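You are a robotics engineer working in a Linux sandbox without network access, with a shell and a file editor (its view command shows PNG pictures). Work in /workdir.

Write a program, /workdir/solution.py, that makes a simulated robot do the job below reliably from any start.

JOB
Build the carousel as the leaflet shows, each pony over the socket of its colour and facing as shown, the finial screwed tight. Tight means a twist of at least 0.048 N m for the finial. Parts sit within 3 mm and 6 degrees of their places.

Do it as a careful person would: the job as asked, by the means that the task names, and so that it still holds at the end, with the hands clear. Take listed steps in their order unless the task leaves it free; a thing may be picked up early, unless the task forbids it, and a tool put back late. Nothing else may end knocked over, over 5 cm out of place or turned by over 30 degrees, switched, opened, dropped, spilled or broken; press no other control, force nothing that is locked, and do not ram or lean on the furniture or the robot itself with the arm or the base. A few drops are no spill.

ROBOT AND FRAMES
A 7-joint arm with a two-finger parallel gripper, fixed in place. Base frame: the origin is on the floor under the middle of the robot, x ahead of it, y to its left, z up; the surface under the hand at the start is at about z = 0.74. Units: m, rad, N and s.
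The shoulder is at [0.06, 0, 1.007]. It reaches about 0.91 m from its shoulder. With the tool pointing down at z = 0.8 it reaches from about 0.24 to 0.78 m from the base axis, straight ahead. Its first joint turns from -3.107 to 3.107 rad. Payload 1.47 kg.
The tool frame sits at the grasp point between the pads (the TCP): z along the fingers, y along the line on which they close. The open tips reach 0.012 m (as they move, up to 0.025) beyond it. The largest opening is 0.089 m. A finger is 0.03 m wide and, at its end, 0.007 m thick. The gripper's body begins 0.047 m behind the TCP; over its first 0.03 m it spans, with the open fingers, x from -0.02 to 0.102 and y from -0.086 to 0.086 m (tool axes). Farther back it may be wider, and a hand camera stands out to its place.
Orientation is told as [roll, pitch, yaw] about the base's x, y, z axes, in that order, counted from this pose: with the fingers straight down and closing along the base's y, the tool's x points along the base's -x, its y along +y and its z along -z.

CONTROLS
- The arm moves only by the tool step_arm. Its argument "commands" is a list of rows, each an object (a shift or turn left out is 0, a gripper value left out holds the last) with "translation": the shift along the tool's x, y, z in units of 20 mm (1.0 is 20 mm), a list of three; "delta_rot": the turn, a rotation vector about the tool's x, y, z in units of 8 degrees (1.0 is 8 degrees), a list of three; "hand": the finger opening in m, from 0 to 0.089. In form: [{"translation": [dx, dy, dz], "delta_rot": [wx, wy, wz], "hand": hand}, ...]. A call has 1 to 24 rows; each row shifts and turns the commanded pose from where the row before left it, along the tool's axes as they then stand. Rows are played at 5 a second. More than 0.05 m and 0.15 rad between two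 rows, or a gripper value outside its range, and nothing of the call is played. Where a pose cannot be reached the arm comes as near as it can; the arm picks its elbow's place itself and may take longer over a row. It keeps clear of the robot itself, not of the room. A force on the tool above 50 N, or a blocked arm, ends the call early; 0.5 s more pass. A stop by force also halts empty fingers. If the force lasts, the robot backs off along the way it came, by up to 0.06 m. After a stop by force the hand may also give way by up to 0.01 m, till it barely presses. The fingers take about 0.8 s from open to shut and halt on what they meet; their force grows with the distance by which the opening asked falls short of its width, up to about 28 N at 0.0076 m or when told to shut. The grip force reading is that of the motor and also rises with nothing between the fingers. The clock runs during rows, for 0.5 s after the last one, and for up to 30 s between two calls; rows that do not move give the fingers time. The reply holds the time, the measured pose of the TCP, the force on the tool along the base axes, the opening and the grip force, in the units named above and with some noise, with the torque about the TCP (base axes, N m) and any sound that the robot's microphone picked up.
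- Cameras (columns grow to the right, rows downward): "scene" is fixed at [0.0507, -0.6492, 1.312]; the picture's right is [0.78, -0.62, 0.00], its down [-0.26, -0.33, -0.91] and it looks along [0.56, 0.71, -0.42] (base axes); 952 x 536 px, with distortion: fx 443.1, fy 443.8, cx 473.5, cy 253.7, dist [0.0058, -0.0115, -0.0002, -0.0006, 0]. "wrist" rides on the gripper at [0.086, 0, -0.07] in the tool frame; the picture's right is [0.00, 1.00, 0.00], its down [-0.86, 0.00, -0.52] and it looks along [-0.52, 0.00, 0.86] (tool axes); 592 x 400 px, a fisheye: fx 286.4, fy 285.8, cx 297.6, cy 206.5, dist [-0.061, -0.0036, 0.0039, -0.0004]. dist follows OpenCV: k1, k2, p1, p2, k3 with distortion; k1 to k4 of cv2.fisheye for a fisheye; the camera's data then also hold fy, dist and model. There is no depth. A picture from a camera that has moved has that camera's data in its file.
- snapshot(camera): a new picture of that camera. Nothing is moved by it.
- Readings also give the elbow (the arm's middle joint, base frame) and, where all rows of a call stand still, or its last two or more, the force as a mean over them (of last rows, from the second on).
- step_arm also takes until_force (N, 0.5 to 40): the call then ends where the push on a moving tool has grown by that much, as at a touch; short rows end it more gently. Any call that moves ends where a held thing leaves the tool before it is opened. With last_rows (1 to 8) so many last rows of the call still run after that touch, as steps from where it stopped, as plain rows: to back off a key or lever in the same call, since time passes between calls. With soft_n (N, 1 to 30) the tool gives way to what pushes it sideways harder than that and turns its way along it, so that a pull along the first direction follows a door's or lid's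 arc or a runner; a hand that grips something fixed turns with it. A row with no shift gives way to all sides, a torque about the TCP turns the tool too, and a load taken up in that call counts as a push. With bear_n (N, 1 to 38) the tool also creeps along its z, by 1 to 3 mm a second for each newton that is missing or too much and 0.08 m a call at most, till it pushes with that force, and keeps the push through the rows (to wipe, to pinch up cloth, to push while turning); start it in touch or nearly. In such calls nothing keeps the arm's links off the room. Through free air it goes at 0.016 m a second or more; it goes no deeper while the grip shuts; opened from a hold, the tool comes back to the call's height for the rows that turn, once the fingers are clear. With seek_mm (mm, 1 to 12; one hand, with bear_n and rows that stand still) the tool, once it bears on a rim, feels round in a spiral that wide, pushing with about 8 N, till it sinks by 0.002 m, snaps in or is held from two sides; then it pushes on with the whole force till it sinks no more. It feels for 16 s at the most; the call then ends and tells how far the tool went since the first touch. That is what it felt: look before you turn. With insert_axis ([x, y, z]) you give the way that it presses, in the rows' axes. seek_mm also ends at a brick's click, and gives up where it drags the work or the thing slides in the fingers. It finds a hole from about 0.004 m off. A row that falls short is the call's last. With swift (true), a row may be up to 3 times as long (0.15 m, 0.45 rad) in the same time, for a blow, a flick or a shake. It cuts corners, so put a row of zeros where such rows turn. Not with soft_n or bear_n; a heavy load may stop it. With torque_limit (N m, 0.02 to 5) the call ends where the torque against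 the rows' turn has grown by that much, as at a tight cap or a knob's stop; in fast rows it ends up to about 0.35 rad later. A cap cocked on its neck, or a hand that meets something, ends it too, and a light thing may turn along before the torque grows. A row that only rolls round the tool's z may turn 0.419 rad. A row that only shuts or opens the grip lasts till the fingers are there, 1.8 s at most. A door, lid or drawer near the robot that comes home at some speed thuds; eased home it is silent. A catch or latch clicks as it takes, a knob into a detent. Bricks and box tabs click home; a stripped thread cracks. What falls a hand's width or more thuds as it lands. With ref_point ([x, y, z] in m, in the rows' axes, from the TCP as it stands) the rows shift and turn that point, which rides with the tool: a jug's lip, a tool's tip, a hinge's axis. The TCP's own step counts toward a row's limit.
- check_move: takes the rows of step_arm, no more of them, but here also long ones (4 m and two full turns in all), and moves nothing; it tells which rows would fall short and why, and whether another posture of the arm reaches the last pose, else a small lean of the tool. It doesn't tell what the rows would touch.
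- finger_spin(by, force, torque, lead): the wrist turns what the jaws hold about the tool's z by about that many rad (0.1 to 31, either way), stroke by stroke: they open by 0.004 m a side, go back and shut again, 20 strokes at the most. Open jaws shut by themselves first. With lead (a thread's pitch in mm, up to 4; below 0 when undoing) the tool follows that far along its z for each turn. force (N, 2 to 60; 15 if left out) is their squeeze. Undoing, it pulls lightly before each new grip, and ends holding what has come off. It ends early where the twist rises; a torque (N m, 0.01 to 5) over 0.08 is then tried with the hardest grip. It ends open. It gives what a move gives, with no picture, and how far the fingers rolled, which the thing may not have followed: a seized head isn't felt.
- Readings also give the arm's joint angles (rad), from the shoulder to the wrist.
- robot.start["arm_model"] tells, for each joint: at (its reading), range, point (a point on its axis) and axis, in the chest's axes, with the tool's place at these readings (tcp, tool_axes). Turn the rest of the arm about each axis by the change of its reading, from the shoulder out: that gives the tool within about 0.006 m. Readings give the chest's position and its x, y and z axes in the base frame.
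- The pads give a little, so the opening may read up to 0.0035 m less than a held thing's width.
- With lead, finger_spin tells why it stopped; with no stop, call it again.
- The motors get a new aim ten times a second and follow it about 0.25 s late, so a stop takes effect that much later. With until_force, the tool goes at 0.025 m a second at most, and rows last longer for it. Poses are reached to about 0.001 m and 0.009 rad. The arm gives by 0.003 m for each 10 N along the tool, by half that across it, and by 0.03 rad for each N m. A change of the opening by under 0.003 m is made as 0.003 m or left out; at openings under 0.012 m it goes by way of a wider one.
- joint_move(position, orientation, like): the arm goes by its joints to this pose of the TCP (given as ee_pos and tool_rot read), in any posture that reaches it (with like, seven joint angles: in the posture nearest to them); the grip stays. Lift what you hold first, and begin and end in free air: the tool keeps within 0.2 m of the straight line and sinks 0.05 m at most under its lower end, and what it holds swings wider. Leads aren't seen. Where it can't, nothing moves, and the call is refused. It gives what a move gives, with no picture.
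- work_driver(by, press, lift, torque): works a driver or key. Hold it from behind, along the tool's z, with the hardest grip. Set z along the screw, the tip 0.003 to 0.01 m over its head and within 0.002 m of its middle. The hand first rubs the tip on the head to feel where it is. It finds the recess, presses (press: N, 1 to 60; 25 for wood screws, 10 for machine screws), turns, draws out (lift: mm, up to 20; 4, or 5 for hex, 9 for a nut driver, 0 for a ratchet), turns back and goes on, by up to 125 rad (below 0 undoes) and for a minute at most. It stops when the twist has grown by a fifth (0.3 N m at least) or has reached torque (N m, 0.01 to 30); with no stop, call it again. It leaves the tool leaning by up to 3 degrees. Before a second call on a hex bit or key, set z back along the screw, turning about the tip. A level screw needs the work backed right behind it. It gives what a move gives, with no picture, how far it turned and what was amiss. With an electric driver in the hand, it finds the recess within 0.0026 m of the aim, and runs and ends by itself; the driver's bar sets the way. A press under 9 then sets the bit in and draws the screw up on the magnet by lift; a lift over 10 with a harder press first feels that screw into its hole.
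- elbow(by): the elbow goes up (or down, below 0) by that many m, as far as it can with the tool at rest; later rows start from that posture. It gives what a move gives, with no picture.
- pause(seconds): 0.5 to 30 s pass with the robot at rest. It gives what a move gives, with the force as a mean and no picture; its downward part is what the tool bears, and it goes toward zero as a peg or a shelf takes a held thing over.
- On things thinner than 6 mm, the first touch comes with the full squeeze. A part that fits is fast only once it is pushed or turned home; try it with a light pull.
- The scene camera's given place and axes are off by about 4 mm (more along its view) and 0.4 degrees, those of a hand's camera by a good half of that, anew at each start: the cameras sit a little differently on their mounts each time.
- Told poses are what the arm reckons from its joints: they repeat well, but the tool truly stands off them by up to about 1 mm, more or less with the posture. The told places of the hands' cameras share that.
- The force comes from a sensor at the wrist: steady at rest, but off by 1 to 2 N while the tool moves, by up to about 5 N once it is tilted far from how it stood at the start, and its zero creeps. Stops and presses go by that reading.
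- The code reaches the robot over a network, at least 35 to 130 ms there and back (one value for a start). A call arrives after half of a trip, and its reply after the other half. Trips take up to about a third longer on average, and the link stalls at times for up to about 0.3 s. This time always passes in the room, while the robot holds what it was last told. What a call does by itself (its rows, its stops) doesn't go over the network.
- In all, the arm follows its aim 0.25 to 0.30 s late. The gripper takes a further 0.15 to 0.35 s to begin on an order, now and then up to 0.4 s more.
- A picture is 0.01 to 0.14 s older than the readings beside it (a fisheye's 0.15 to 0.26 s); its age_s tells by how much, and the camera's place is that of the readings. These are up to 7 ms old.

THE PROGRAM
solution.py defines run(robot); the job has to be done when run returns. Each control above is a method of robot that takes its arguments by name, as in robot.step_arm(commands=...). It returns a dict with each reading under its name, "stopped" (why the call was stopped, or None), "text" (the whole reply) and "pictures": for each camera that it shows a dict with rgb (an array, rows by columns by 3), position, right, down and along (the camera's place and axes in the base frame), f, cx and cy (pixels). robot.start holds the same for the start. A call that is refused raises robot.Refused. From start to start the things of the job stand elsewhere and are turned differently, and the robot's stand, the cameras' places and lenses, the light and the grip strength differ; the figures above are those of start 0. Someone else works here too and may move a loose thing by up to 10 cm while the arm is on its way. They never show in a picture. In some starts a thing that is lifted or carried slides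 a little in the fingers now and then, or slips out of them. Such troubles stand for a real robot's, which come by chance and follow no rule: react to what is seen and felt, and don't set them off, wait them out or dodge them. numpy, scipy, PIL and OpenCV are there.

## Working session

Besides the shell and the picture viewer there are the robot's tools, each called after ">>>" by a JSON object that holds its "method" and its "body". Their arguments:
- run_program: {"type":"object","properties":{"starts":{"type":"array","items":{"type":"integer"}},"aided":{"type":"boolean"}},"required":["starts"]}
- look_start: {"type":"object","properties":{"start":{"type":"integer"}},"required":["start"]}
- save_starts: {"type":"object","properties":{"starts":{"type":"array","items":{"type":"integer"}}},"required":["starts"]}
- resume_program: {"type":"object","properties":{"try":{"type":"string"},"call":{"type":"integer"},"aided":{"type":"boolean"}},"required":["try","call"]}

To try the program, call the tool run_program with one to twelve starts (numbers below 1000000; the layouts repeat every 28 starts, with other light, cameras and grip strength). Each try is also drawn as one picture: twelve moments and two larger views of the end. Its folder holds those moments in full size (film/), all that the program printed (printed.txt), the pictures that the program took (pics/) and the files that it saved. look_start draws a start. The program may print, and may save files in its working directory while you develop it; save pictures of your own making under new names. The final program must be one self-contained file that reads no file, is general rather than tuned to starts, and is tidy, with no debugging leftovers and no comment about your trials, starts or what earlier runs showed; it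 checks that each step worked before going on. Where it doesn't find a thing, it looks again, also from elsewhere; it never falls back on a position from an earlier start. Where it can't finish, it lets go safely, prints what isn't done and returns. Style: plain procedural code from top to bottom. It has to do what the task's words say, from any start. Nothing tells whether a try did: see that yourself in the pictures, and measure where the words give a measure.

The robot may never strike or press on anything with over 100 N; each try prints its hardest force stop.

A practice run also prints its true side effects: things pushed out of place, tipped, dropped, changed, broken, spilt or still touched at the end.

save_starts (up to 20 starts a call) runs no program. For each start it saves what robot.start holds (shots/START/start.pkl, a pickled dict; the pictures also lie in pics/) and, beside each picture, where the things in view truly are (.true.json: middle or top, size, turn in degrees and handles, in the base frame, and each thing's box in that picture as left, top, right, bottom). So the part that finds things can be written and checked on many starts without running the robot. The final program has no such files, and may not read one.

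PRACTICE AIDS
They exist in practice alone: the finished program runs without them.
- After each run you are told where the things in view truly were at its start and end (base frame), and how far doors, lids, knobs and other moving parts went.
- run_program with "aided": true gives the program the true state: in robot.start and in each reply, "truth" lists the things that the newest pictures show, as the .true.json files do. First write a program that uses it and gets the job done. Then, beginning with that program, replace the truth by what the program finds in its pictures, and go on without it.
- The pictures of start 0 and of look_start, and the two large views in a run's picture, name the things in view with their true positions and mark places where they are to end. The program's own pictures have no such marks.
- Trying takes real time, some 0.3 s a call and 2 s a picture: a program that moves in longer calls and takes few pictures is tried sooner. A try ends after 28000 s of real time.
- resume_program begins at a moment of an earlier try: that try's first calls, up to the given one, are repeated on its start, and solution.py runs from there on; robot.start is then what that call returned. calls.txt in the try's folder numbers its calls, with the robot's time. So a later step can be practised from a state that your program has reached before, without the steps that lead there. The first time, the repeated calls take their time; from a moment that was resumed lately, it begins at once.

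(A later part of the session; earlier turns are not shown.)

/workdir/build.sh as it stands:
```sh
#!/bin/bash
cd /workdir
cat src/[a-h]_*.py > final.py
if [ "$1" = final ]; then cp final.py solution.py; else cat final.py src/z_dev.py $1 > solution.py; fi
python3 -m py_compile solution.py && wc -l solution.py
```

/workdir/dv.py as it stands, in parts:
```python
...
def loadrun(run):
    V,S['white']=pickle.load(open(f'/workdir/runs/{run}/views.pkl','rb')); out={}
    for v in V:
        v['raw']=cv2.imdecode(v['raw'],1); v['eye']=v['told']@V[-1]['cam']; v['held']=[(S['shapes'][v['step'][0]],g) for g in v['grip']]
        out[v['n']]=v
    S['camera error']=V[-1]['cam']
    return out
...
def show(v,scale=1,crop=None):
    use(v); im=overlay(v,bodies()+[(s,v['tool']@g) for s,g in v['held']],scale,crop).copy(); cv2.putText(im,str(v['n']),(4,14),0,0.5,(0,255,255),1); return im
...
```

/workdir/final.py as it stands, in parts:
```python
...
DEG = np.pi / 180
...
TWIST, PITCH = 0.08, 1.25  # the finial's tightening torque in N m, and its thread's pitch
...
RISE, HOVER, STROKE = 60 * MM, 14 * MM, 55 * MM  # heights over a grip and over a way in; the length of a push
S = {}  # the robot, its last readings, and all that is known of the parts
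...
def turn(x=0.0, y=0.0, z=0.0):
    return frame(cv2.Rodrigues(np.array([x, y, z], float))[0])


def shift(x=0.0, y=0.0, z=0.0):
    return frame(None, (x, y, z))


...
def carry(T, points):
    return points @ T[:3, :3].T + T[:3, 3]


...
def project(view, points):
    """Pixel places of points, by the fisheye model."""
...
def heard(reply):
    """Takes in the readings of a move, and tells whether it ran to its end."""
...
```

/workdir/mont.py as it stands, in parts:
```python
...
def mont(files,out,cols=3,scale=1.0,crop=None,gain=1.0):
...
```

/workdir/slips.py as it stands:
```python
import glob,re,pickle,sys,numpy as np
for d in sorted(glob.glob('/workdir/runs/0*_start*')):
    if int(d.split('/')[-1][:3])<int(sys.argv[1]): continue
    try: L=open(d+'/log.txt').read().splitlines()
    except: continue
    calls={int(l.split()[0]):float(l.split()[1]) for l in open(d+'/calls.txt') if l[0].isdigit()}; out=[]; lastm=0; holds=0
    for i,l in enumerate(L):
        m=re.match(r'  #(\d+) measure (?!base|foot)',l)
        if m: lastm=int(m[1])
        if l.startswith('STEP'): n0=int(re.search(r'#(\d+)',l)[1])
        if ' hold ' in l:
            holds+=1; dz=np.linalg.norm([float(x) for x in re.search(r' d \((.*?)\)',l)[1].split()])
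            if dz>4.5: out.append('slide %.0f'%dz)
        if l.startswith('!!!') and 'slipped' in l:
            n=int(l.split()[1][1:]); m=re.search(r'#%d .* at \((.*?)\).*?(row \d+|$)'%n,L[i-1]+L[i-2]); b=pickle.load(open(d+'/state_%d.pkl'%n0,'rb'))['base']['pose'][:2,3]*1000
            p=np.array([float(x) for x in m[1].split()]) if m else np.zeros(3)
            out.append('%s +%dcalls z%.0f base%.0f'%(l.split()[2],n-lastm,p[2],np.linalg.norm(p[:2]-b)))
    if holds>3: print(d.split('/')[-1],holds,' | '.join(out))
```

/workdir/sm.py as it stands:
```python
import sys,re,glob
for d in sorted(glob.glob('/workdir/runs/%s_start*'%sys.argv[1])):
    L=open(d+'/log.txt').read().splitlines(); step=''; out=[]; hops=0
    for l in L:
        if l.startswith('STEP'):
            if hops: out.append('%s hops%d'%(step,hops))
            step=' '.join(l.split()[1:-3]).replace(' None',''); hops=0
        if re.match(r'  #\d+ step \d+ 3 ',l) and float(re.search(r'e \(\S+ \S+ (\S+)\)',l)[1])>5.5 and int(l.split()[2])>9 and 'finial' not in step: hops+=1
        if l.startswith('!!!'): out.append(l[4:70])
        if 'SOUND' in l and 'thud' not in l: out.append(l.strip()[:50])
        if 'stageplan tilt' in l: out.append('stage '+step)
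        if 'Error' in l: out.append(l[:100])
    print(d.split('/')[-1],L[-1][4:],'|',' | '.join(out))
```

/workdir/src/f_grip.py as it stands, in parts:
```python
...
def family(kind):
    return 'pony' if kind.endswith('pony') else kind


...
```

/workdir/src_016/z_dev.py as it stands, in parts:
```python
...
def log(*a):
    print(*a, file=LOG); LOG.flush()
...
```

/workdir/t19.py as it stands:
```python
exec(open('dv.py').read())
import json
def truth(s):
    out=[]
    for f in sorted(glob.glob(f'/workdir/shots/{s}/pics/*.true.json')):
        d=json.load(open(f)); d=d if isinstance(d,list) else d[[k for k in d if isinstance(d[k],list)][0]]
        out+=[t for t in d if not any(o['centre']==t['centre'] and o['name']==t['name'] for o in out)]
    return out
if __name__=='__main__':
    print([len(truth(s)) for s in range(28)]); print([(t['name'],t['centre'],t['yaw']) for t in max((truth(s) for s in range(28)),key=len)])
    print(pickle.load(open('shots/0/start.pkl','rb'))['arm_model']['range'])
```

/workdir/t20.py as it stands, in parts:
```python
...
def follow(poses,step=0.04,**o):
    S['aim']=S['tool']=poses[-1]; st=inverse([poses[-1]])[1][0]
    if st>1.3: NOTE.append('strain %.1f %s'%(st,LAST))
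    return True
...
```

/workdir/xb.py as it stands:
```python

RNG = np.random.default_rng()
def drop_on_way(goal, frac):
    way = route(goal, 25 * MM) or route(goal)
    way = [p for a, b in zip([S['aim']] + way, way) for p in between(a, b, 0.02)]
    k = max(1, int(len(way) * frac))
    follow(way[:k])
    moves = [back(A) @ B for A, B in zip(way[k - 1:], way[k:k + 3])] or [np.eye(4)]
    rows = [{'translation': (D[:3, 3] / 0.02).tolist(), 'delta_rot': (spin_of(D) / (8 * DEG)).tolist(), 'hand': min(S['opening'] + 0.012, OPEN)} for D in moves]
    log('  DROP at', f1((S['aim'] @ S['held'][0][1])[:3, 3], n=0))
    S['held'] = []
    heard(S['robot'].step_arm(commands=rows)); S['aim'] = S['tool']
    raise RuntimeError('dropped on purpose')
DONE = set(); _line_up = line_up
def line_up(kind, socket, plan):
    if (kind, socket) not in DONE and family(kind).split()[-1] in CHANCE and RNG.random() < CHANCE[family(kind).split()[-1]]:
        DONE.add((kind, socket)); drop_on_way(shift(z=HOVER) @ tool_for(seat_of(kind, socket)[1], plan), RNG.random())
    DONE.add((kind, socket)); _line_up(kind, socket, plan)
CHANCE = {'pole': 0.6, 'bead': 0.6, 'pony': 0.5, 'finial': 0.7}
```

```bash
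cd /workdir && python3 slips.py 8; (python3 t20.py 0 > /tmp/d0.txt 2>&1 &) ; timeout 550 python3 t20.py 1 > /tmp/d1.txt 2>&1; grep -c . /tmp/d0.txt /tmp/d1.txt; grep -h "FAIL\|strain\|Error" /tmp/d0.txt /tmp/d1.txt | cut -c1-200
```

```text
008_start0 8 
009_start0 15 
010_start0 10 
012_start0 10 slide 8 | slide 6
012_start16 16 slide 7 | slide 7
012_start2 15 slide 8 | slide 6
012_start9 11 slide 11
013_start0 13 slide 15
013_start11 39 
013_start2 17 roof +4calls z818 base399
013_start9 19 
014_start4 5 
015_start11 11 
015_start22 39 deck +5calls z837 base373 | deck +6calls z1050 base313 | deck +6calls z1028 base298 | pole +6calls z1078 base280 | slide 17 | short +5calls z829 base204 | pink +6calls z929 base221
015_start3 5 
015_start5 6 
016_start0 21 slide 7
016_start10 17 green +5calls z849 base173 | slide 5 | roof +6calls z974 base492 | roof +6calls z1041 base465
016_start22 19 pole +6calls z992 base120 | pink +6calls z982 base196 | green +5calls z856 base361
016_start6 18 
016_start7 19 
016_start8 19 roof +5calls z0 base484
/tmp/d0.txt:7
/tmp/d1.txt:6
```

```bash
cd /workdir && sleep 5; pgrep -f t20.py; cat /tmp/d0.txt /tmp/d1.txt | cut -c1-120; cat >> xb.py <<'E'
CHANCE = {'pole': 0.3, 'bead': 0.4, 'pony': 0.4, 'finial': 1.0, 'column': 0.4}
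_lower = lower; SAB = set()
def lower(kind, goal):
    if family(kind) == 'pony' and kind not in SAB and RNG.random() < 0.3:
        a = RNG.choice([-12, 12, 25]) * DEG; p = (goal @ S['held'][0][1])[:3, 3]
        goal = shift(*p) @ turn(z=a) @ shift(*-p) @ goal; log('  SAB yaw', a / DEG)
    SAB.add(kind); _lower(kind, goal)
_screw = screw_down
def screw_down(seat):
    if 'screw' not in SAB:
        SAB.add('screw'); S['held'] = []
        heard(S['robot'].finger_spin(by=2 * np.pi, force=15, torque=TWIST, lead=PITCH)); S['aim'] = S['tool']; S['tight'] = False
        follow([shift(z=RISE) @ S['aim']], 0.02); log('  SAB loose')
    else: _screw(seat)
E
./build.sh xb.py
```

```text
6092
0 90s st purple  | st pink po
2 73s 
4 78s 
6 68s st pink po
8 72s st pink po
10 79s 
12 71s st pink po
1 85s 
3 73s st yellow 
5 74s st yellow 
7 78s st green p | st yellow 
9 82s st pink po | st yellow 
11 79s st pink po | st yellow 
1616 solution.py
```

```bash
pkill -f t20.py; echo
```

```text
(no output)
```

>>> {"method": "run_program", "body": {"starts": [12,14,15,17], "aided": true}}

```text
start 12: the program ran to its end; ended at 1437 s after 887 calls; force stops 0; side effects: none; picture: runs/017_start12/film.png
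truly, at the start (base frame, m): carousel foot middle [0.51, 0.1, 0.84], turned -90.0 degrees; bearing ring middle [0.366, 0.251, 0.744], turned -108.0 degrees; carousel deck middle [0.572, 0.294, 0.757], turned -173.0 degrees; carousel pole middle [0.622, -0.081, 0.797], turned -88.0 degrees; short bead middle [0.657, -0.036, 0.746], turned -92.0 degrees; wooden pony middle [0.649, 0.156, 0.768], turned 118.0 degrees; carousel pole middle [0.623, -0.125, 0.797], turned -88.0 degrees; long bead middle [0.398, -0.326, 0.754], turned 84.0 degrees; wooden pony middle [0.359, -0.193, 0.768], turned -45.0 degrees; carousel pole middle [0.625, -0.169, 0.797], turned -88.0 degrees; short bead middle [0.362, 0.164, 0.746], turned -88.0 degrees; wooden pony middle [0.363, -0.026, 0.768], turned -148.0 degrees; carousel pole middle [0.626, -0.213, 0.797], turned -88.0 degrees; long bead middle [0.564, -0.187, 0.754], turned 49.0 degrees; wooden pony middle [0.459, -0.169, 0.768], turned 175.0 degrees; striped column middle [0.742, 0.44, 0.781], turned 131.0 degrees
truly, at the end (base frame, m): carousel foot middle [0.508, 0.099, 0.84], turned -90.0 degrees; carousel deck middle [0.509, 0.099, 0.783], turned 40.0 degrees; carousel pole middle [0.473, 0.142, 0.827], turned -111.0 degrees; short bead middle [0.657, -0.036, 0.746], turned -92.0 degrees; wooden pony middle [0.649, 0.156, 0.768], turned 118.0 degrees; carousel pole middle [0.553, 0.133, 0.827], turned -6.0 degrees; long bead middle [0.398, -0.326, 0.754], turned 84.0 degrees; wooden pony middle [0.359, -0.193, 0.768], turned -45.0 degrees; short bead middle [0.362, 0.164, 0.746], turned -88.0 degrees; wooden pony middle [0.363, -0.026, 0.768], turned -148.0 degrees; carousel pole middle [0.528, 0.103, 0.785],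 turned 4.0 degrees; long bead middle [0.564, -0.187, 0.754], turned 49.0 degrees; wooden pony middle [0.459, -0.169, 0.768], turned 175.0 degrees; striped column middle [0.742, 0.44, 0.781], turned 131.0 degrees; striped canopy middle [0.439, 0.59, 0.765], turned -46.0 degrees; finial middle [0.358, 0.038, 0.754], turned -164.0 degrees
pole: dropped on purpose
pole: it is not on its seat
pole: it is nowhere to be seen
pole: it is nowhere to be seen
pole: it is nowhere to be seen
pole: it is nowhere to be seen
pole: it is nowhere to be seen
pole: it is nowhere to be seen
pole: it is nowhere to be seen
pole: it is nowhere to be seen
pole: it is nowhere to be seen
pole: it is nowhere to be seen
Not mounted: pole, long bead, short bead, long bead, short bead, purple pony, pink pony, green pony, yellow pony, column, roof, finial

start 14: the program ran to its end; ended at 1876 s after 910 calls; force stops 0; side effects: none; picture: runs/017_start14/film.png
truly, at the start (base frame, m): carousel foot middle [0.447, 0.307, 0.84], turned 40.0 degrees; bearing ring middle [0.399, 0.159, 0.744], turned -101.0 degrees; carousel deck middle [0.315, 0.503, 0.757], turned -54.0 degrees; carousel pole middle [0.605, 0.271, 0.797], turned -25.0 degrees; short bead middle [0.696, 0.01, 0.746], turned 94.0 degrees; wooden pony middle [0.468, 0.091, 0.768], turned -61.0 degrees; carousel pole middle [0.645, 0.252, 0.797], turned -25.0 degrees; long bead middle [0.561, 0.369, 0.754], turned -136.0 degrees; wooden pony middle [0.78, 0.118, 0.768], turned -153.0 degrees; carousel pole middle [0.685, 0.233, 0.797], turned -25.0 degrees; short bead middle [0.62, 0.402, 0.746], turned -35.0 degrees; wooden pony middle [0.487, 0.533, 0.768], turned 42.0 degrees; carousel pole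 middle [0.725, 0.215, 0.797], turned -25.0 degrees; long bead middle [0.542, 0.137, 0.754], turned -127.0 degrees; wooden pony middle [0.587, 0.17, 0.768], turned -66.0 degrees; striped column middle [0.431, 0.592, 0.781], turned -102.0 degrees
truly, at the end (base frame, m): carousel foot middle [0.446, 0.303, 0.84], turned 31.0 degrees; carousel deck middle [0.447, 0.304, 0.783], turned 73.0 degrees; striped canopy middle [0.446, 0.303, 0.908], turned 7.0 degrees; finial middle [0.446, 0.303, 0.948], turned -123.0 degrees; pole stand middle [0.665, 0.243, 0.752], turned -25.0 degrees; leaflet middle [0.703, 0.6, 0.873], turned -48.0 degrees
pole: dropped on purpose
pole: dropped on purpose
pole: it is not where it was
long bead: dropped on purpose
pink pony: dropped on purpose
finial: dropped on purpose
The carousel is built and the finial is tight.

start 15: the program ran to its end; ended at 1015 s after 510 calls; force stops 0; side effects: none; picture: runs/017_start15/film.png
truly, at the start (base frame, m): carousel foot middle [0.559, 0.054, 0.84], turned -86.0 degrees; bearing ring middle [0.74, 0.183, 0.744], turned -21.0 degrees; carousel deck middle [0.599, 0.27, 0.757], turned -88.0 degrees; carousel pole middle [0.658, -0.077, 0.797], turned -92.0 degrees; short bead middle [0.75, 0.076, 0.746], turned 171.0 degrees; wooden pony middle [0.418, -0.141, 0.768], turned -140.0 degrees; carousel pole middle [0.656, -0.121, 0.797], turned -92.0 degrees; long bead middle [0.393, 0.166, 0.754], turned 98.0 degrees; wooden pony middle [0.495, -0.177, 0.768], turned 126.0 degrees; carousel pole middle [0.655, -0.165, 0.797], turned -92.0 degrees; short bead middle [0.698, 0.037, 0.746], turned 168.0 degrees; wooden pony middle [0.754, 0.009, 0.768],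 turned 66.0 degrees; carousel pole middle [0.653, -0.209, 0.797], turned -92.0 degrees; long bead middle [0.687, -0.313, 0.754], turned -121.0 degrees; wooden pony middle [0.742, -0.202, 0.768], turned 56.0 degrees; striped column middle [0.574, 0.388, 0.781], turned 65.0 degrees
truly, at the end (base frame, m): carousel foot middle [0.56, 0.056, 0.84], turned -86.0 degrees; carousel deck middle [0.56, 0.056, 0.783], turned 48.0 degrees; carousel pole middle [0.519, 0.094, 0.827], turned -119.0 degrees; short bead middle [0.75, 0.076, 0.746], turned 171.0 degrees; wooden pony middle [0.418, -0.141, 0.768], turned -140.0 degrees; carousel pole middle [0.598, 0.098, 0.827], turned -13.0 degrees; long bead middle [0.393, 0.166, 0.754], turned 98.0 degrees; wooden pony middle [0.495, -0.177, 0.768], turned 126.0 degrees; carousel pole middle [0.602, 0.018, 0.827], turned -58.0 degrees; short bead middle [0.698, 0.037, 0.746], turned 168.0 degrees; wooden pony middle [0.754, 0.009, 0.768], turned 66.0 degrees; long bead middle [0.687, -0.313, 0.754], turned -121.0 degrees; wooden pony middle [0.742, -0.202, 0.768], turned 56.0 degrees; striped column middle [0.574, 0.388, 0.781], turned 65.0 degrees; striped canopy middle [0.476, 0.516, 0.765], turned -2.0 degrees; finial middle [0.424, 0.075, 0.754], turned -97.0 degrees
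pole: dropped on purpose
pole: it slipped from the fingers
pole: there is no way to take it
pole: there is no way to take it
pole: there is no way to take it
pole: there is no way to take it
pole: there is no way to take it
pole: there is no way to take it
pole: there is no way to take it
pole: there is no way to take it
pole: there is no way to take it
Not mounted: pole, long bead, short bead, long bead, short bead, purple pony, pink pony, green pony, yellow pony, column, roof, finial

start 17: the program ran to its end; ended at 2411 s after 1214 calls; force stops 0; side effects: none; picture: runs/017_start17/film.png
truly, at the start (base frame, m): carousel foot middle [0.516, 0.084, 0.84], turned -178.0 degrees; bearing ring middle [0.324, 0.037, 0.744], turned -89.0 degrees; carousel deck middle [0.559, 0.338, 0.757], turned -37.0 degrees; carousel pole middle [0.702, 0.05, 0.797], turned -107.0 degrees; short bead middle [0.452, -0.084, 0.746], turned 109.0 degrees; wooden pony middle [0.387, -0.124, 0.768], turned -142.0 degrees; carousel pole middle [0.689, 0.008, 0.797], turned -107.0 degrees; long bead middle [0.507, -0.152, 0.754], turned 153.0 degrees; wooden pony middle [0.477, -0.314, 0.768], turned -79.0 degrees; carousel pole middle [0.676, -0.034, 0.797], turned -107.0 degrees; short bead middle [0.323, 0.187, 0.746], turned 63.0 degrees; wooden pony middle [0.683, 0.143, 0.768], turned -154.0 degrees; carousel pole middle [0.664, -0.076, 0.797], turned -107.0 degrees; long bead middle [0.574, -0.282, 0.754], turned 70.0 degrees; wooden pony middle [0.717, -0.189, 0.768], turned 137.0 degrees; striped column middle [0.722, 0.232, 0.781], turned -19.0 degrees
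truly, at the end (base frame, m): carousel foot middle [0.515, 0.086, 0.84], turned -179.0 degrees; carousel deck middle [0.514, 0.087, 0.783], turned -136.0 degrees; wooden pony middle [0.476, 0.046, 0.813], turned -46.0 degrees; long bead middle [0.553, 0.047, 0.801], turned -171.0 degrees; wooden pony middle [0.555, 0.049, 0.829], turned 43.0 degrees; carousel pole middle [0.474, 0.048, 0.827], turned -124.0 degrees; long bead middle [0.475, 0.127, 0.801], turned 110.0 degrees; wooden pony middle [0.473, 0.125, 0.829], turned -137.0 degrees; striped column middle [0.515, 0.087, 0.841], turned -51.0 degrees; striped canopy middle [0.515, 0.087, 0.908], turned -68.0 degrees; finial middle [0.515, 0.086, 0.948], turned -110.0 degrees; pole stand middle [0.682, -0.013, 0.752], turned -107.0 degrees; leaflet middle [0.869, 0.034, 0.873], turned -92.0 degrees
short bead: dropped on purpose
purple pony: dropped on purpose
pink pony: dropped on purpose
green pony: dropped on purpose
yellow pony: dropped on purpose
column: dropped on purpose
column: it is not where it was
finial: dropped on purpose
The carousel is built and the finial is tight.
```

```bash
cd /workdir && python3 sm.py 017 | cut -c1-400; grep -n -A9 "DROP" runs/017_start15/log.txt | cut -c1-250 | head -14; grep -n -B6 -A8 "slipped" runs/017_start15/log.txt | cut -c1-300; echo; grep -A4 "SAB" runs/017_start1[47]/log.txt | cut -c6-170 | grep "SAB\|confirm"; grep -h rake runs/017*/log.txt; grep -A3 DROP runs/017_start12/log.txt | cut -c1-200
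```

```text
017_start12 t=1437 real=1030 mounted 5 | #131 pole dropped on purpose | #206 pole it is not on its seat | #346 pole it is nowhere to be seen | #401 pole it is nowhere to be seen | #455 pole it is nowhere to be seen | #509 pole it is nowhere to be seen | #563 pole it is nowhere to be seen | #617 pole it is nowhere to be seen | #671 pole it is nowhere to be seen | #725 pole it is nowhere to be seen 
017_start14 t=1876 real=1843 mounted 17 | #133 pole dropped on purpose | #232 pole dropped on purpose | #263 pole it is not where it was | #361 long bead dropped on purpose | #579 pink pony dropped on purpose | stage pink pony 1 | pink pony 1 hops2 | stage yellow pony 3 | yellow pony 3 hops1 | #867 finial dropped on purpose
017_start15 t=1015 real=844 mounted 5 | #128 pole dropped on purpose | stage pole 3 | #252 pole it slipped from the fingers | #276 pole there is no way to take it | #302 pole there is no way to take it | #328 pole there is no way to take it | #354 pole there is no way to take it | #380 pole there is no way to take it | #406 pole there is no way to take it | #432 pole there is no way to take it | #
017_start17 t=2410 real=2332 mounted 17 | pole 3 hops1 | #363 short bead dropped on purpose | stage short bead 3 | #466 purple pony dropped on purpose | stage purple pony 0 | stage purple pony 0 | purple pony 0 hops2 | #607 pink pony dropped on purpose | stage pink pony 1 | stage pink pony 1 | stage pink pony 1 | pink pony 1 hops2 | #729 green pony dropped on purpose | stage green pony 2 | green p
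22:  DROP at (635 -72 879)
23-  #128 SOUND heard: thud
24-!!! #128 pole dropped on purpose
25-STEP pole 0 #128 t=242 real=180
26-  #132 measure base True 0.71 282 d (0.5 2.3 -0.0) 0.5 err(-0.0 1.1 0.6) tilt 0/0.0
27-  #132 pole 0.00 err(0.9 74.8 83.1) tilt 90/0.3
28-  #136 measure base True 0.69 300 d (-0.2 0.1 -0.0) -0.2 err(-0.2 1.2 0.6) tilt 0/0.0
29-  #136 pole 0.00 err(0.4 74.6 83.1) tilt 90/0.0
30-  #140 measure base True 0.86 299 d (0.0 -0.0 -0.0) -0.1 err(-0.2 1.1 0.6) tilt 0/0.0
31-  #140 pole 0.00 err(0.3 74.5 83.1) tilt 90/0.0
59-STEP pole 3 #239 t=428 real=324
60-  plan none 0.6s
61-  stageplan tilt 0 slide 0 org (88 -0 23) j7 (-0.2 2.3) 4.0s
62-  #245 measure pole True 0.79 116 d (0.4 0.0 -0.0) -0.3 err(0.4 0.0 -0.0) tilt 90/90.0
63-  #251 step 24  at (564 -59 922) e (138.9 -449.2 -75.5) F (-0.4 -0.1 -0.5) w 0.0  stopped in row 3: the held thing left the tool; the commanded pose is now the measured one
64-  #251 SOUND heard: thud
65:!!! #252 pole it slipped from the fingers
66-STEP pole 3 #252 t=455 real=346
67-  #276 search ~base 0.65 | base 0.65(560 56 740)0 | ~roof 0.79 | ~rack 0.94 | rack 0.95(656 -143 740)0 | ~column 0.62 | ~purple 0.88 | ~pink p 0.84 | ~green  0.92 | ~yellow 0.87 | ~finial 0.79 | ~long b 0.83 | ~short  0.85 | ~long b 0.90 | ~short  0.83 | pole 0.72(580 -53 744)90
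68-STEP pole 3 #276 t=488 real=369
69-  plan none 0.8s
70-  #276 rake pole False (580 -53 744) (-64 464 1060)
71-!!! #276 pole there is no way to take it
72-STEP pole 3 #276 t=488 real=388
73-  #302 search ~base 0.67 | base 0.66(560 56 740)0 | ~roof 0.79 | ~rack 0.94 | rack 0.94(656 -143 740)0 | ~column 0.62 | ~purple 0.87 | ~pink p 0.83 | ~green  0.93 | ~yellow 0.88 | ~finial 0.78 | ~long b 0.85 | ~short  0.85 | ~long b 0.91 | ~short  0.86 | ~pole 0.72

017_start14/log.txt:  SAB yaw 12.0
017_start14/log.txt-  #718 confirm 0.92 110 d (0.3 1.5 0.1) yaw 10.5 err(-0.0 0.1 0.9) tilt 0/0.4 dyaw 0
017_start14/log.txt:  SAB loose
017_start14/log.txt-  #885 confirm 0.98 47 d (-0.2 0.0 2.4) yaw 0.0 
017_start17/log.txt:  SAB yaw -12.0
017_start17/log.txt-  #818 confirm 0.95 110 d (-0.1 -0.5 -1.0) yaw -14.0 err(0.4 -0.1 -0.4) tilt 0/0.1 dyaw -0
017_start17/log.txt:  SAB loose
017_start17/log.txt-  #1187 confirm 0.98 47 d (-0.0 -0.4 2.1) yaw 0.0 
  #276 rake pole False (580 -53 744) (-64 464 1060)
  #302 rake pole False (580 -53 744) (-64 464 1060)
  #328 rake pole False (580 -52 744) (-64 464 1060)
  #354 rake pole False (580 -52 744) (-64 464 1060)
  #380 rake pole False (580 -52 744) (-64 464 1060)
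  #406 rake pole False (580 -53 744) (-64 464 1060)
  #432 rake pole False (580 -53 744) (-64 464 1060)
  #458 rake pole False (580 -52 744) (-64 464 1060)
  #484 rake pole False (580 -52 744) (-64 464 1060)
  DROP at (601 -61 881)
  #131 SOUND heard: thud
!!! #131 pole dropped on purpose
STEP pole 0 #131 t=240 real=189
```

View /workdir/runs/017_start15/film.png

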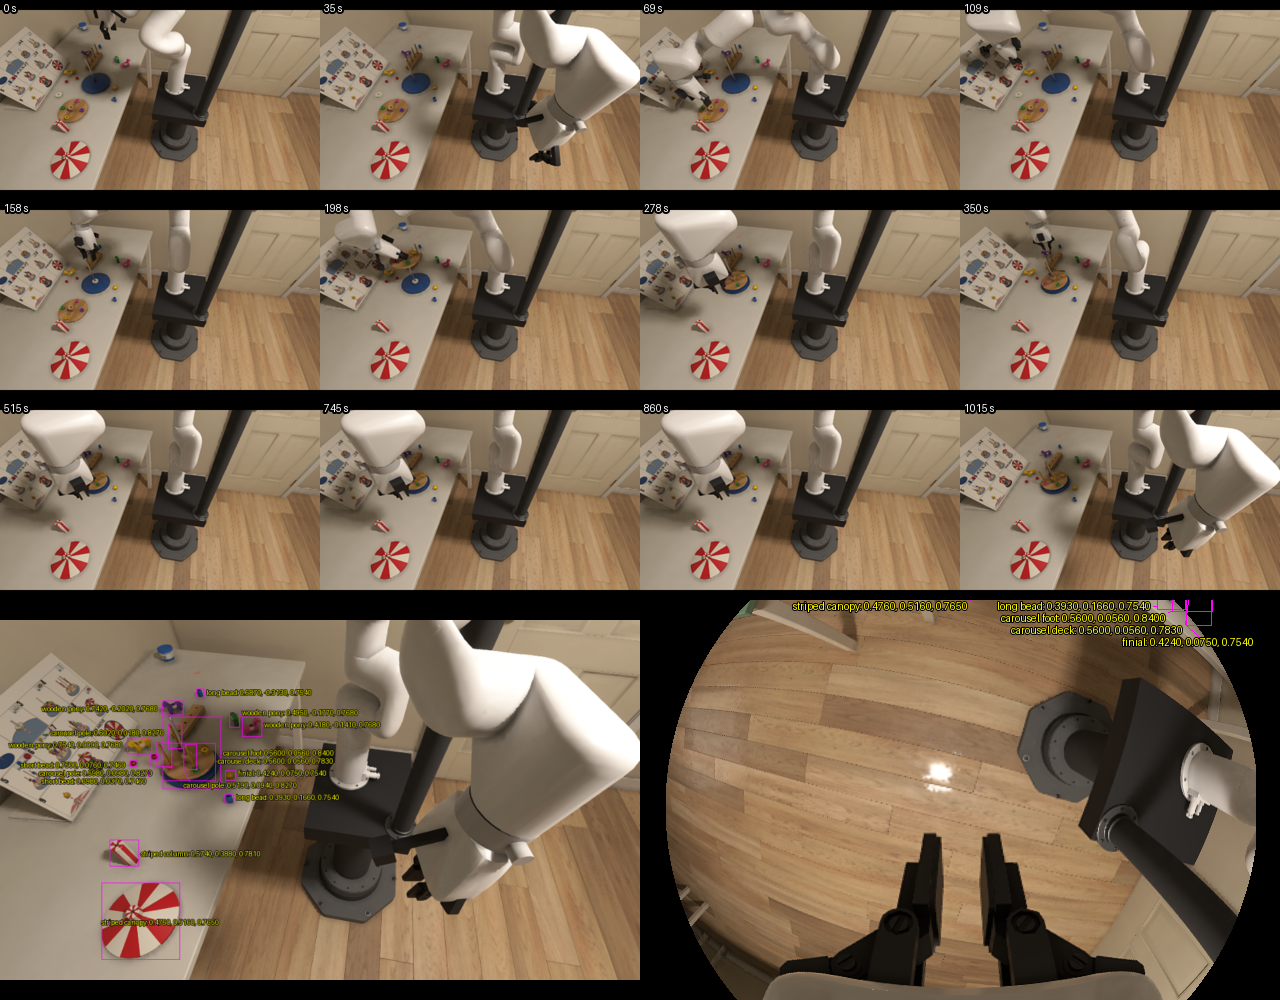

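```bash
cd /workdir && grep -v "measure base" runs/017_start12/log.txt | sed -n '/DROP/,/#346/p' | cut -c1-210 | grep -v "^STEP" | sed 's/search .*|/search/' | head -40
```

```text
  DROP at (601 -61 881)
  #131 SOUND heard: thud
!!! #131 pole dropped on purpose
  #135 pole 0.00 err(-107.1 71.3 83.2) tilt 90/0.0
  #139 pole 0.00 err(-107.6 70.6 83.2) tilt 90/0.0
  #143 pole 0.00 err(-107.0 71.4 83.1) tilt 90/0.0
  #167 search 
  plan tilt 50 slide 0 org (-57 0 79) j7 (-0.7 -2.5) 1.1s
  #178 measure pole True 0.83 179 d (0.7 5.2 -0.0) 154.6 err(-4.8 -8.3 -0.0) tilt 90/90.0
  #188 hold 0.26/0.26 23 d (2.4 0.3 0.8) (0.0 -0.0 0.1) w 8.1 err(-1.7 4.4 -7.9) tilt 1/0.3
  #191 step 5 3 at (552 30 872) e (0.5 -0.0 5.2) F (0.4 0.4 0.8) w 8.1  stopped in row 3: the force on
  #198 pole 0.08 err(14.1 -46.6 42.2) tilt 97/0.3
  #202 pole 0.00 err(13.5 -47.5 42.2) tilt 97/0.1
  #206 pole 0.00 err(14.0 -47.0 42.2) tilt 97/0.0
!!! #206 pole it is not on its seat
  #210 pole 0.05 err(13.8 -47.0 42.2) tilt 97/0.1
  #214 pole 0.05 err(13.5 -47.2 42.2) tilt 97/0.4
  #218 pole 0.00 err(13.9 -46.9 42.1) tilt 97/0.0
  #271 search 
  plan tilt 5 slide 0 org (-8 0 100) j7 (0.8 0.8) 1.0s
  #278 measure rack True 0.88 181 d (-0.0 0.8 -0.0) 0.2 
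  #288 hold 0.72/0.75 64 d (0.5 0.5 1.1) (-0.1 0.0 -0.0) w 8.1 err(-0.1 -0.0 -1.2) tilt 0/0.1
  #297 pole 0.72 err(0.1 0.2 0.1) tilt 1/1.8
  plan tilt 5 slide 0 org (-8 -0 100) j7 (0.9 -0.2) 1.3s
  #302 measure rack True 0.91 195 d (0.2 -0.3 -0.0) -0.2 
  #312 hold 0.67/0.72 65 d (-0.1 1.0 0.3) (-0.1 -0.0 -0.0) w 8.1 err(-0.2 1.0 -0.7) tilt 0/0.3
  #321 pole 0.61 err(-0.9 0.7 0.1) tilt 1/1.1
  plan tilt 5 slide 0 org (-8 0 100) j7 (0.1 1.1) 0.8s
  #326 measure rack True 0.96 167 d (0.4 0.1 -0.0) 0.1 
  #336 hold 0.97/0.99 63 d (0.3 0.2 0.4) (0.0 0.0 -0.0) w 8.1 err(0.4 -0.1 -0.7) tilt 0/0.2
  #346 pole 0.66 err(-1.0 -0.3 0.1) tilt 0/0.5
```

```bash
cd /workdir && cat dv.py t23.py; ls runs/017_start15/*.pkl runs/017_start12/*.pkl | head -40 | tr '\n' ' '
```

```text
exec(open('off.py').read()); exec(open('src/g_job.py').read()); exec(open('src/h_build.py').read())
def loadrun(run):
    V,S['white']=pickle.load(open(f'/workdir/runs/{run}/views.pkl','rb')); out={}
    for v in V:
        v['raw']=cv2.imdecode(v['raw'],1); v['eye']=v['told']@V[-1]['cam']; v['held']=[(S['shapes'][v['step'][0]],g) for g in v['grip']]
        out[v['n']]=v
    S['camera error']=V[-1]['cam']
    return out
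def use(v):
    S['parts']=__import__('copy').deepcopy(v['parts']); S['held']=list(v['held']); return v if 'labels' in v else develop(v)
def show(v,scale=1,crop=None):
    use(v); im=overlay(v,bodies()+[(s,v['tool']@g) for s,g in v['held']],scale,crop).copy(); cv2.putText(im,str(v['n']),(4,14),0,0.5,(0,255,255),1); return im
def f1(v,k=1000,n=1): return '('+' '.join('%.*f'%(n,x*k) for x in np.ravel(v))+')'
def truth_err(v,kind,T):
    kind=kind.replace('base','foot'); c=np.vstack([p['points'] for p in S['shapes'][kind]]); c=carry(T,(c.min(0)+c.max(0))/2)
    o=[t for t in v['truth'] or [] if kind.split()[-1].replace('roof','canopy') in t['name'] and 'stand' not in t['name']]
    if not o: return None,None
    t=min(o,key=lambda t:np.linalg.norm(t['centre']-c)); return c-t['centre'],t
def state(run,n):
    S.update(pickle.load(open(f'/workdir/runs/{run}/state_{n}.pkl','rb'))); S['opening']=0.04; S['tool']=S['aim']
exec(open('dv.py').read())
ims=[]
def best(run,lo,hi,p,r=60,k=1):
    V=loadrun(run); c=[V[n] for n in V if lo<=n<=hi]
    c.sort(key=lambda v:np.linalg.norm(project(v,np.array(p))-(296,170))+500*np.linalg.norm(v['eye'][:3,3]-p))
    for v in c[:k]:
        u=np.clip(project(v,np.array(p)).astype(int),r,(592-r,400-r)); im=show(v,240/(2*r),None); s=240/(2*r)
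        ims.append(cv2.resize(im[int((u[1]-r)*s):int((u[1]+r)*s),int((u[0]-r)*s):int((u[0]+r)*s)],(240,240)))
best('015_start3',380,403,(0.393,0.228,0.744)); best('015_start5',640,696,(0.502,0.61,0.744),90,2); best('015_start11',870,898,(0.364,0.218,0.749))
best('015_start11',110,110,(0.355,0.432,0.95),190)
mont(ims,'v/a.png',5)
runs/017_start12/state_118.pkl runs/017_start12/state_131.pkl runs/017_start12/state_167.pkl runs/017_start12/state_206.pkl runs/017_start12/state_271.pkl runs/017_start12/state_297.pkl runs/017_start12/state_321.pkl runs/017_start12/state_346.pkl runs/017_start12/state_401.pkl runs/017_start12/state_455.pkl runs/017_start12/state_509.pkl runs/017_start12/state_55.pkl runs/017_start12/state_563.pkl runs/017_start12/state_617.pkl runs/017_start12/state_671.pkl runs/017_start12/state_725.pkl runs/017_start12/state_779.pkl runs/017_start12/state_833.pkl runs/017_start12/state_85.pkl runs/017_start12/views.pkl runs/017_start15/state_116.pkl runs/017_start15/state_128.pkl runs/017_start15/state_164.pkl runs/017_start15/state_190.pkl runs/017_start15/state_214.pkl runs/017_start15/state_239.pkl runs/017_start15/state_252.pkl runs/017_start15/state_276.pkl runs/017_start15/state_302.pkl runs/017_start15/state_328.pkl runs/017_start15/state_354.pkl runs/017_start15/state_380.pkl runs/017_start15/state_406.pkl runs/017_start15/state_432.pkl runs/017_start15/state_458.pkl runs/017_start15/state_484.pkl runs/017_start15/state_54.pkl runs/017_start15/state_82.pkl runs/017_start15/views.pkl 
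```

```bash
cd /workdir && cat > t24.py <<'E'
exec(open('dv.py').read())
ims=[]
def crop(v,p,r=60,size=300):
    u=np.clip(project(v,np.array(p)).astype(int),r,(592-r,400-r)); s=size/(2*r); im=show(v,s,None)
    ims.append(cv2.resize(im[int((u[1]-r)*s):int((u[1]+r)*s),int((u[0]-r)*s):int((u[0]+r)*s)],(size,size)))
def best(V,lo,hi,p,r=60,k=1):
    c=[V[n] for n in V if lo<=n<=hi]
    c.sort(key=lambda v:np.linalg.norm(project(v,np.array(p))-(296,170))+500*np.linalg.norm(v['eye'][:3,3]-p))
    for v in c[:k]: crop(v,p,r)
if __name__=='__main__':
    V=loadrun('017_start12'); print([n for n in V if 167<n<200])
    P=[p for p in V[178]['parts'] if p['kind']=='pole' and not p.get('on')][0]['pose']; c=carry(P,np.array([0,0,.052])); print(c)
    best(V,168,178,c,110,2); crop(V[188],(0.552,0.03,0.8),190); best(V,250,271,(0.528,0.103,0.785),70,1)
    V=loadrun('017_start15'); best(V,277,302,(0.58,-0.053,0.744),90,2)
    mont(ims,'v/a.png',3)
E
python3 t24.py
```

```text
[173, 178, 188, 198]
[ 0.64 -0.03  0.74]
```

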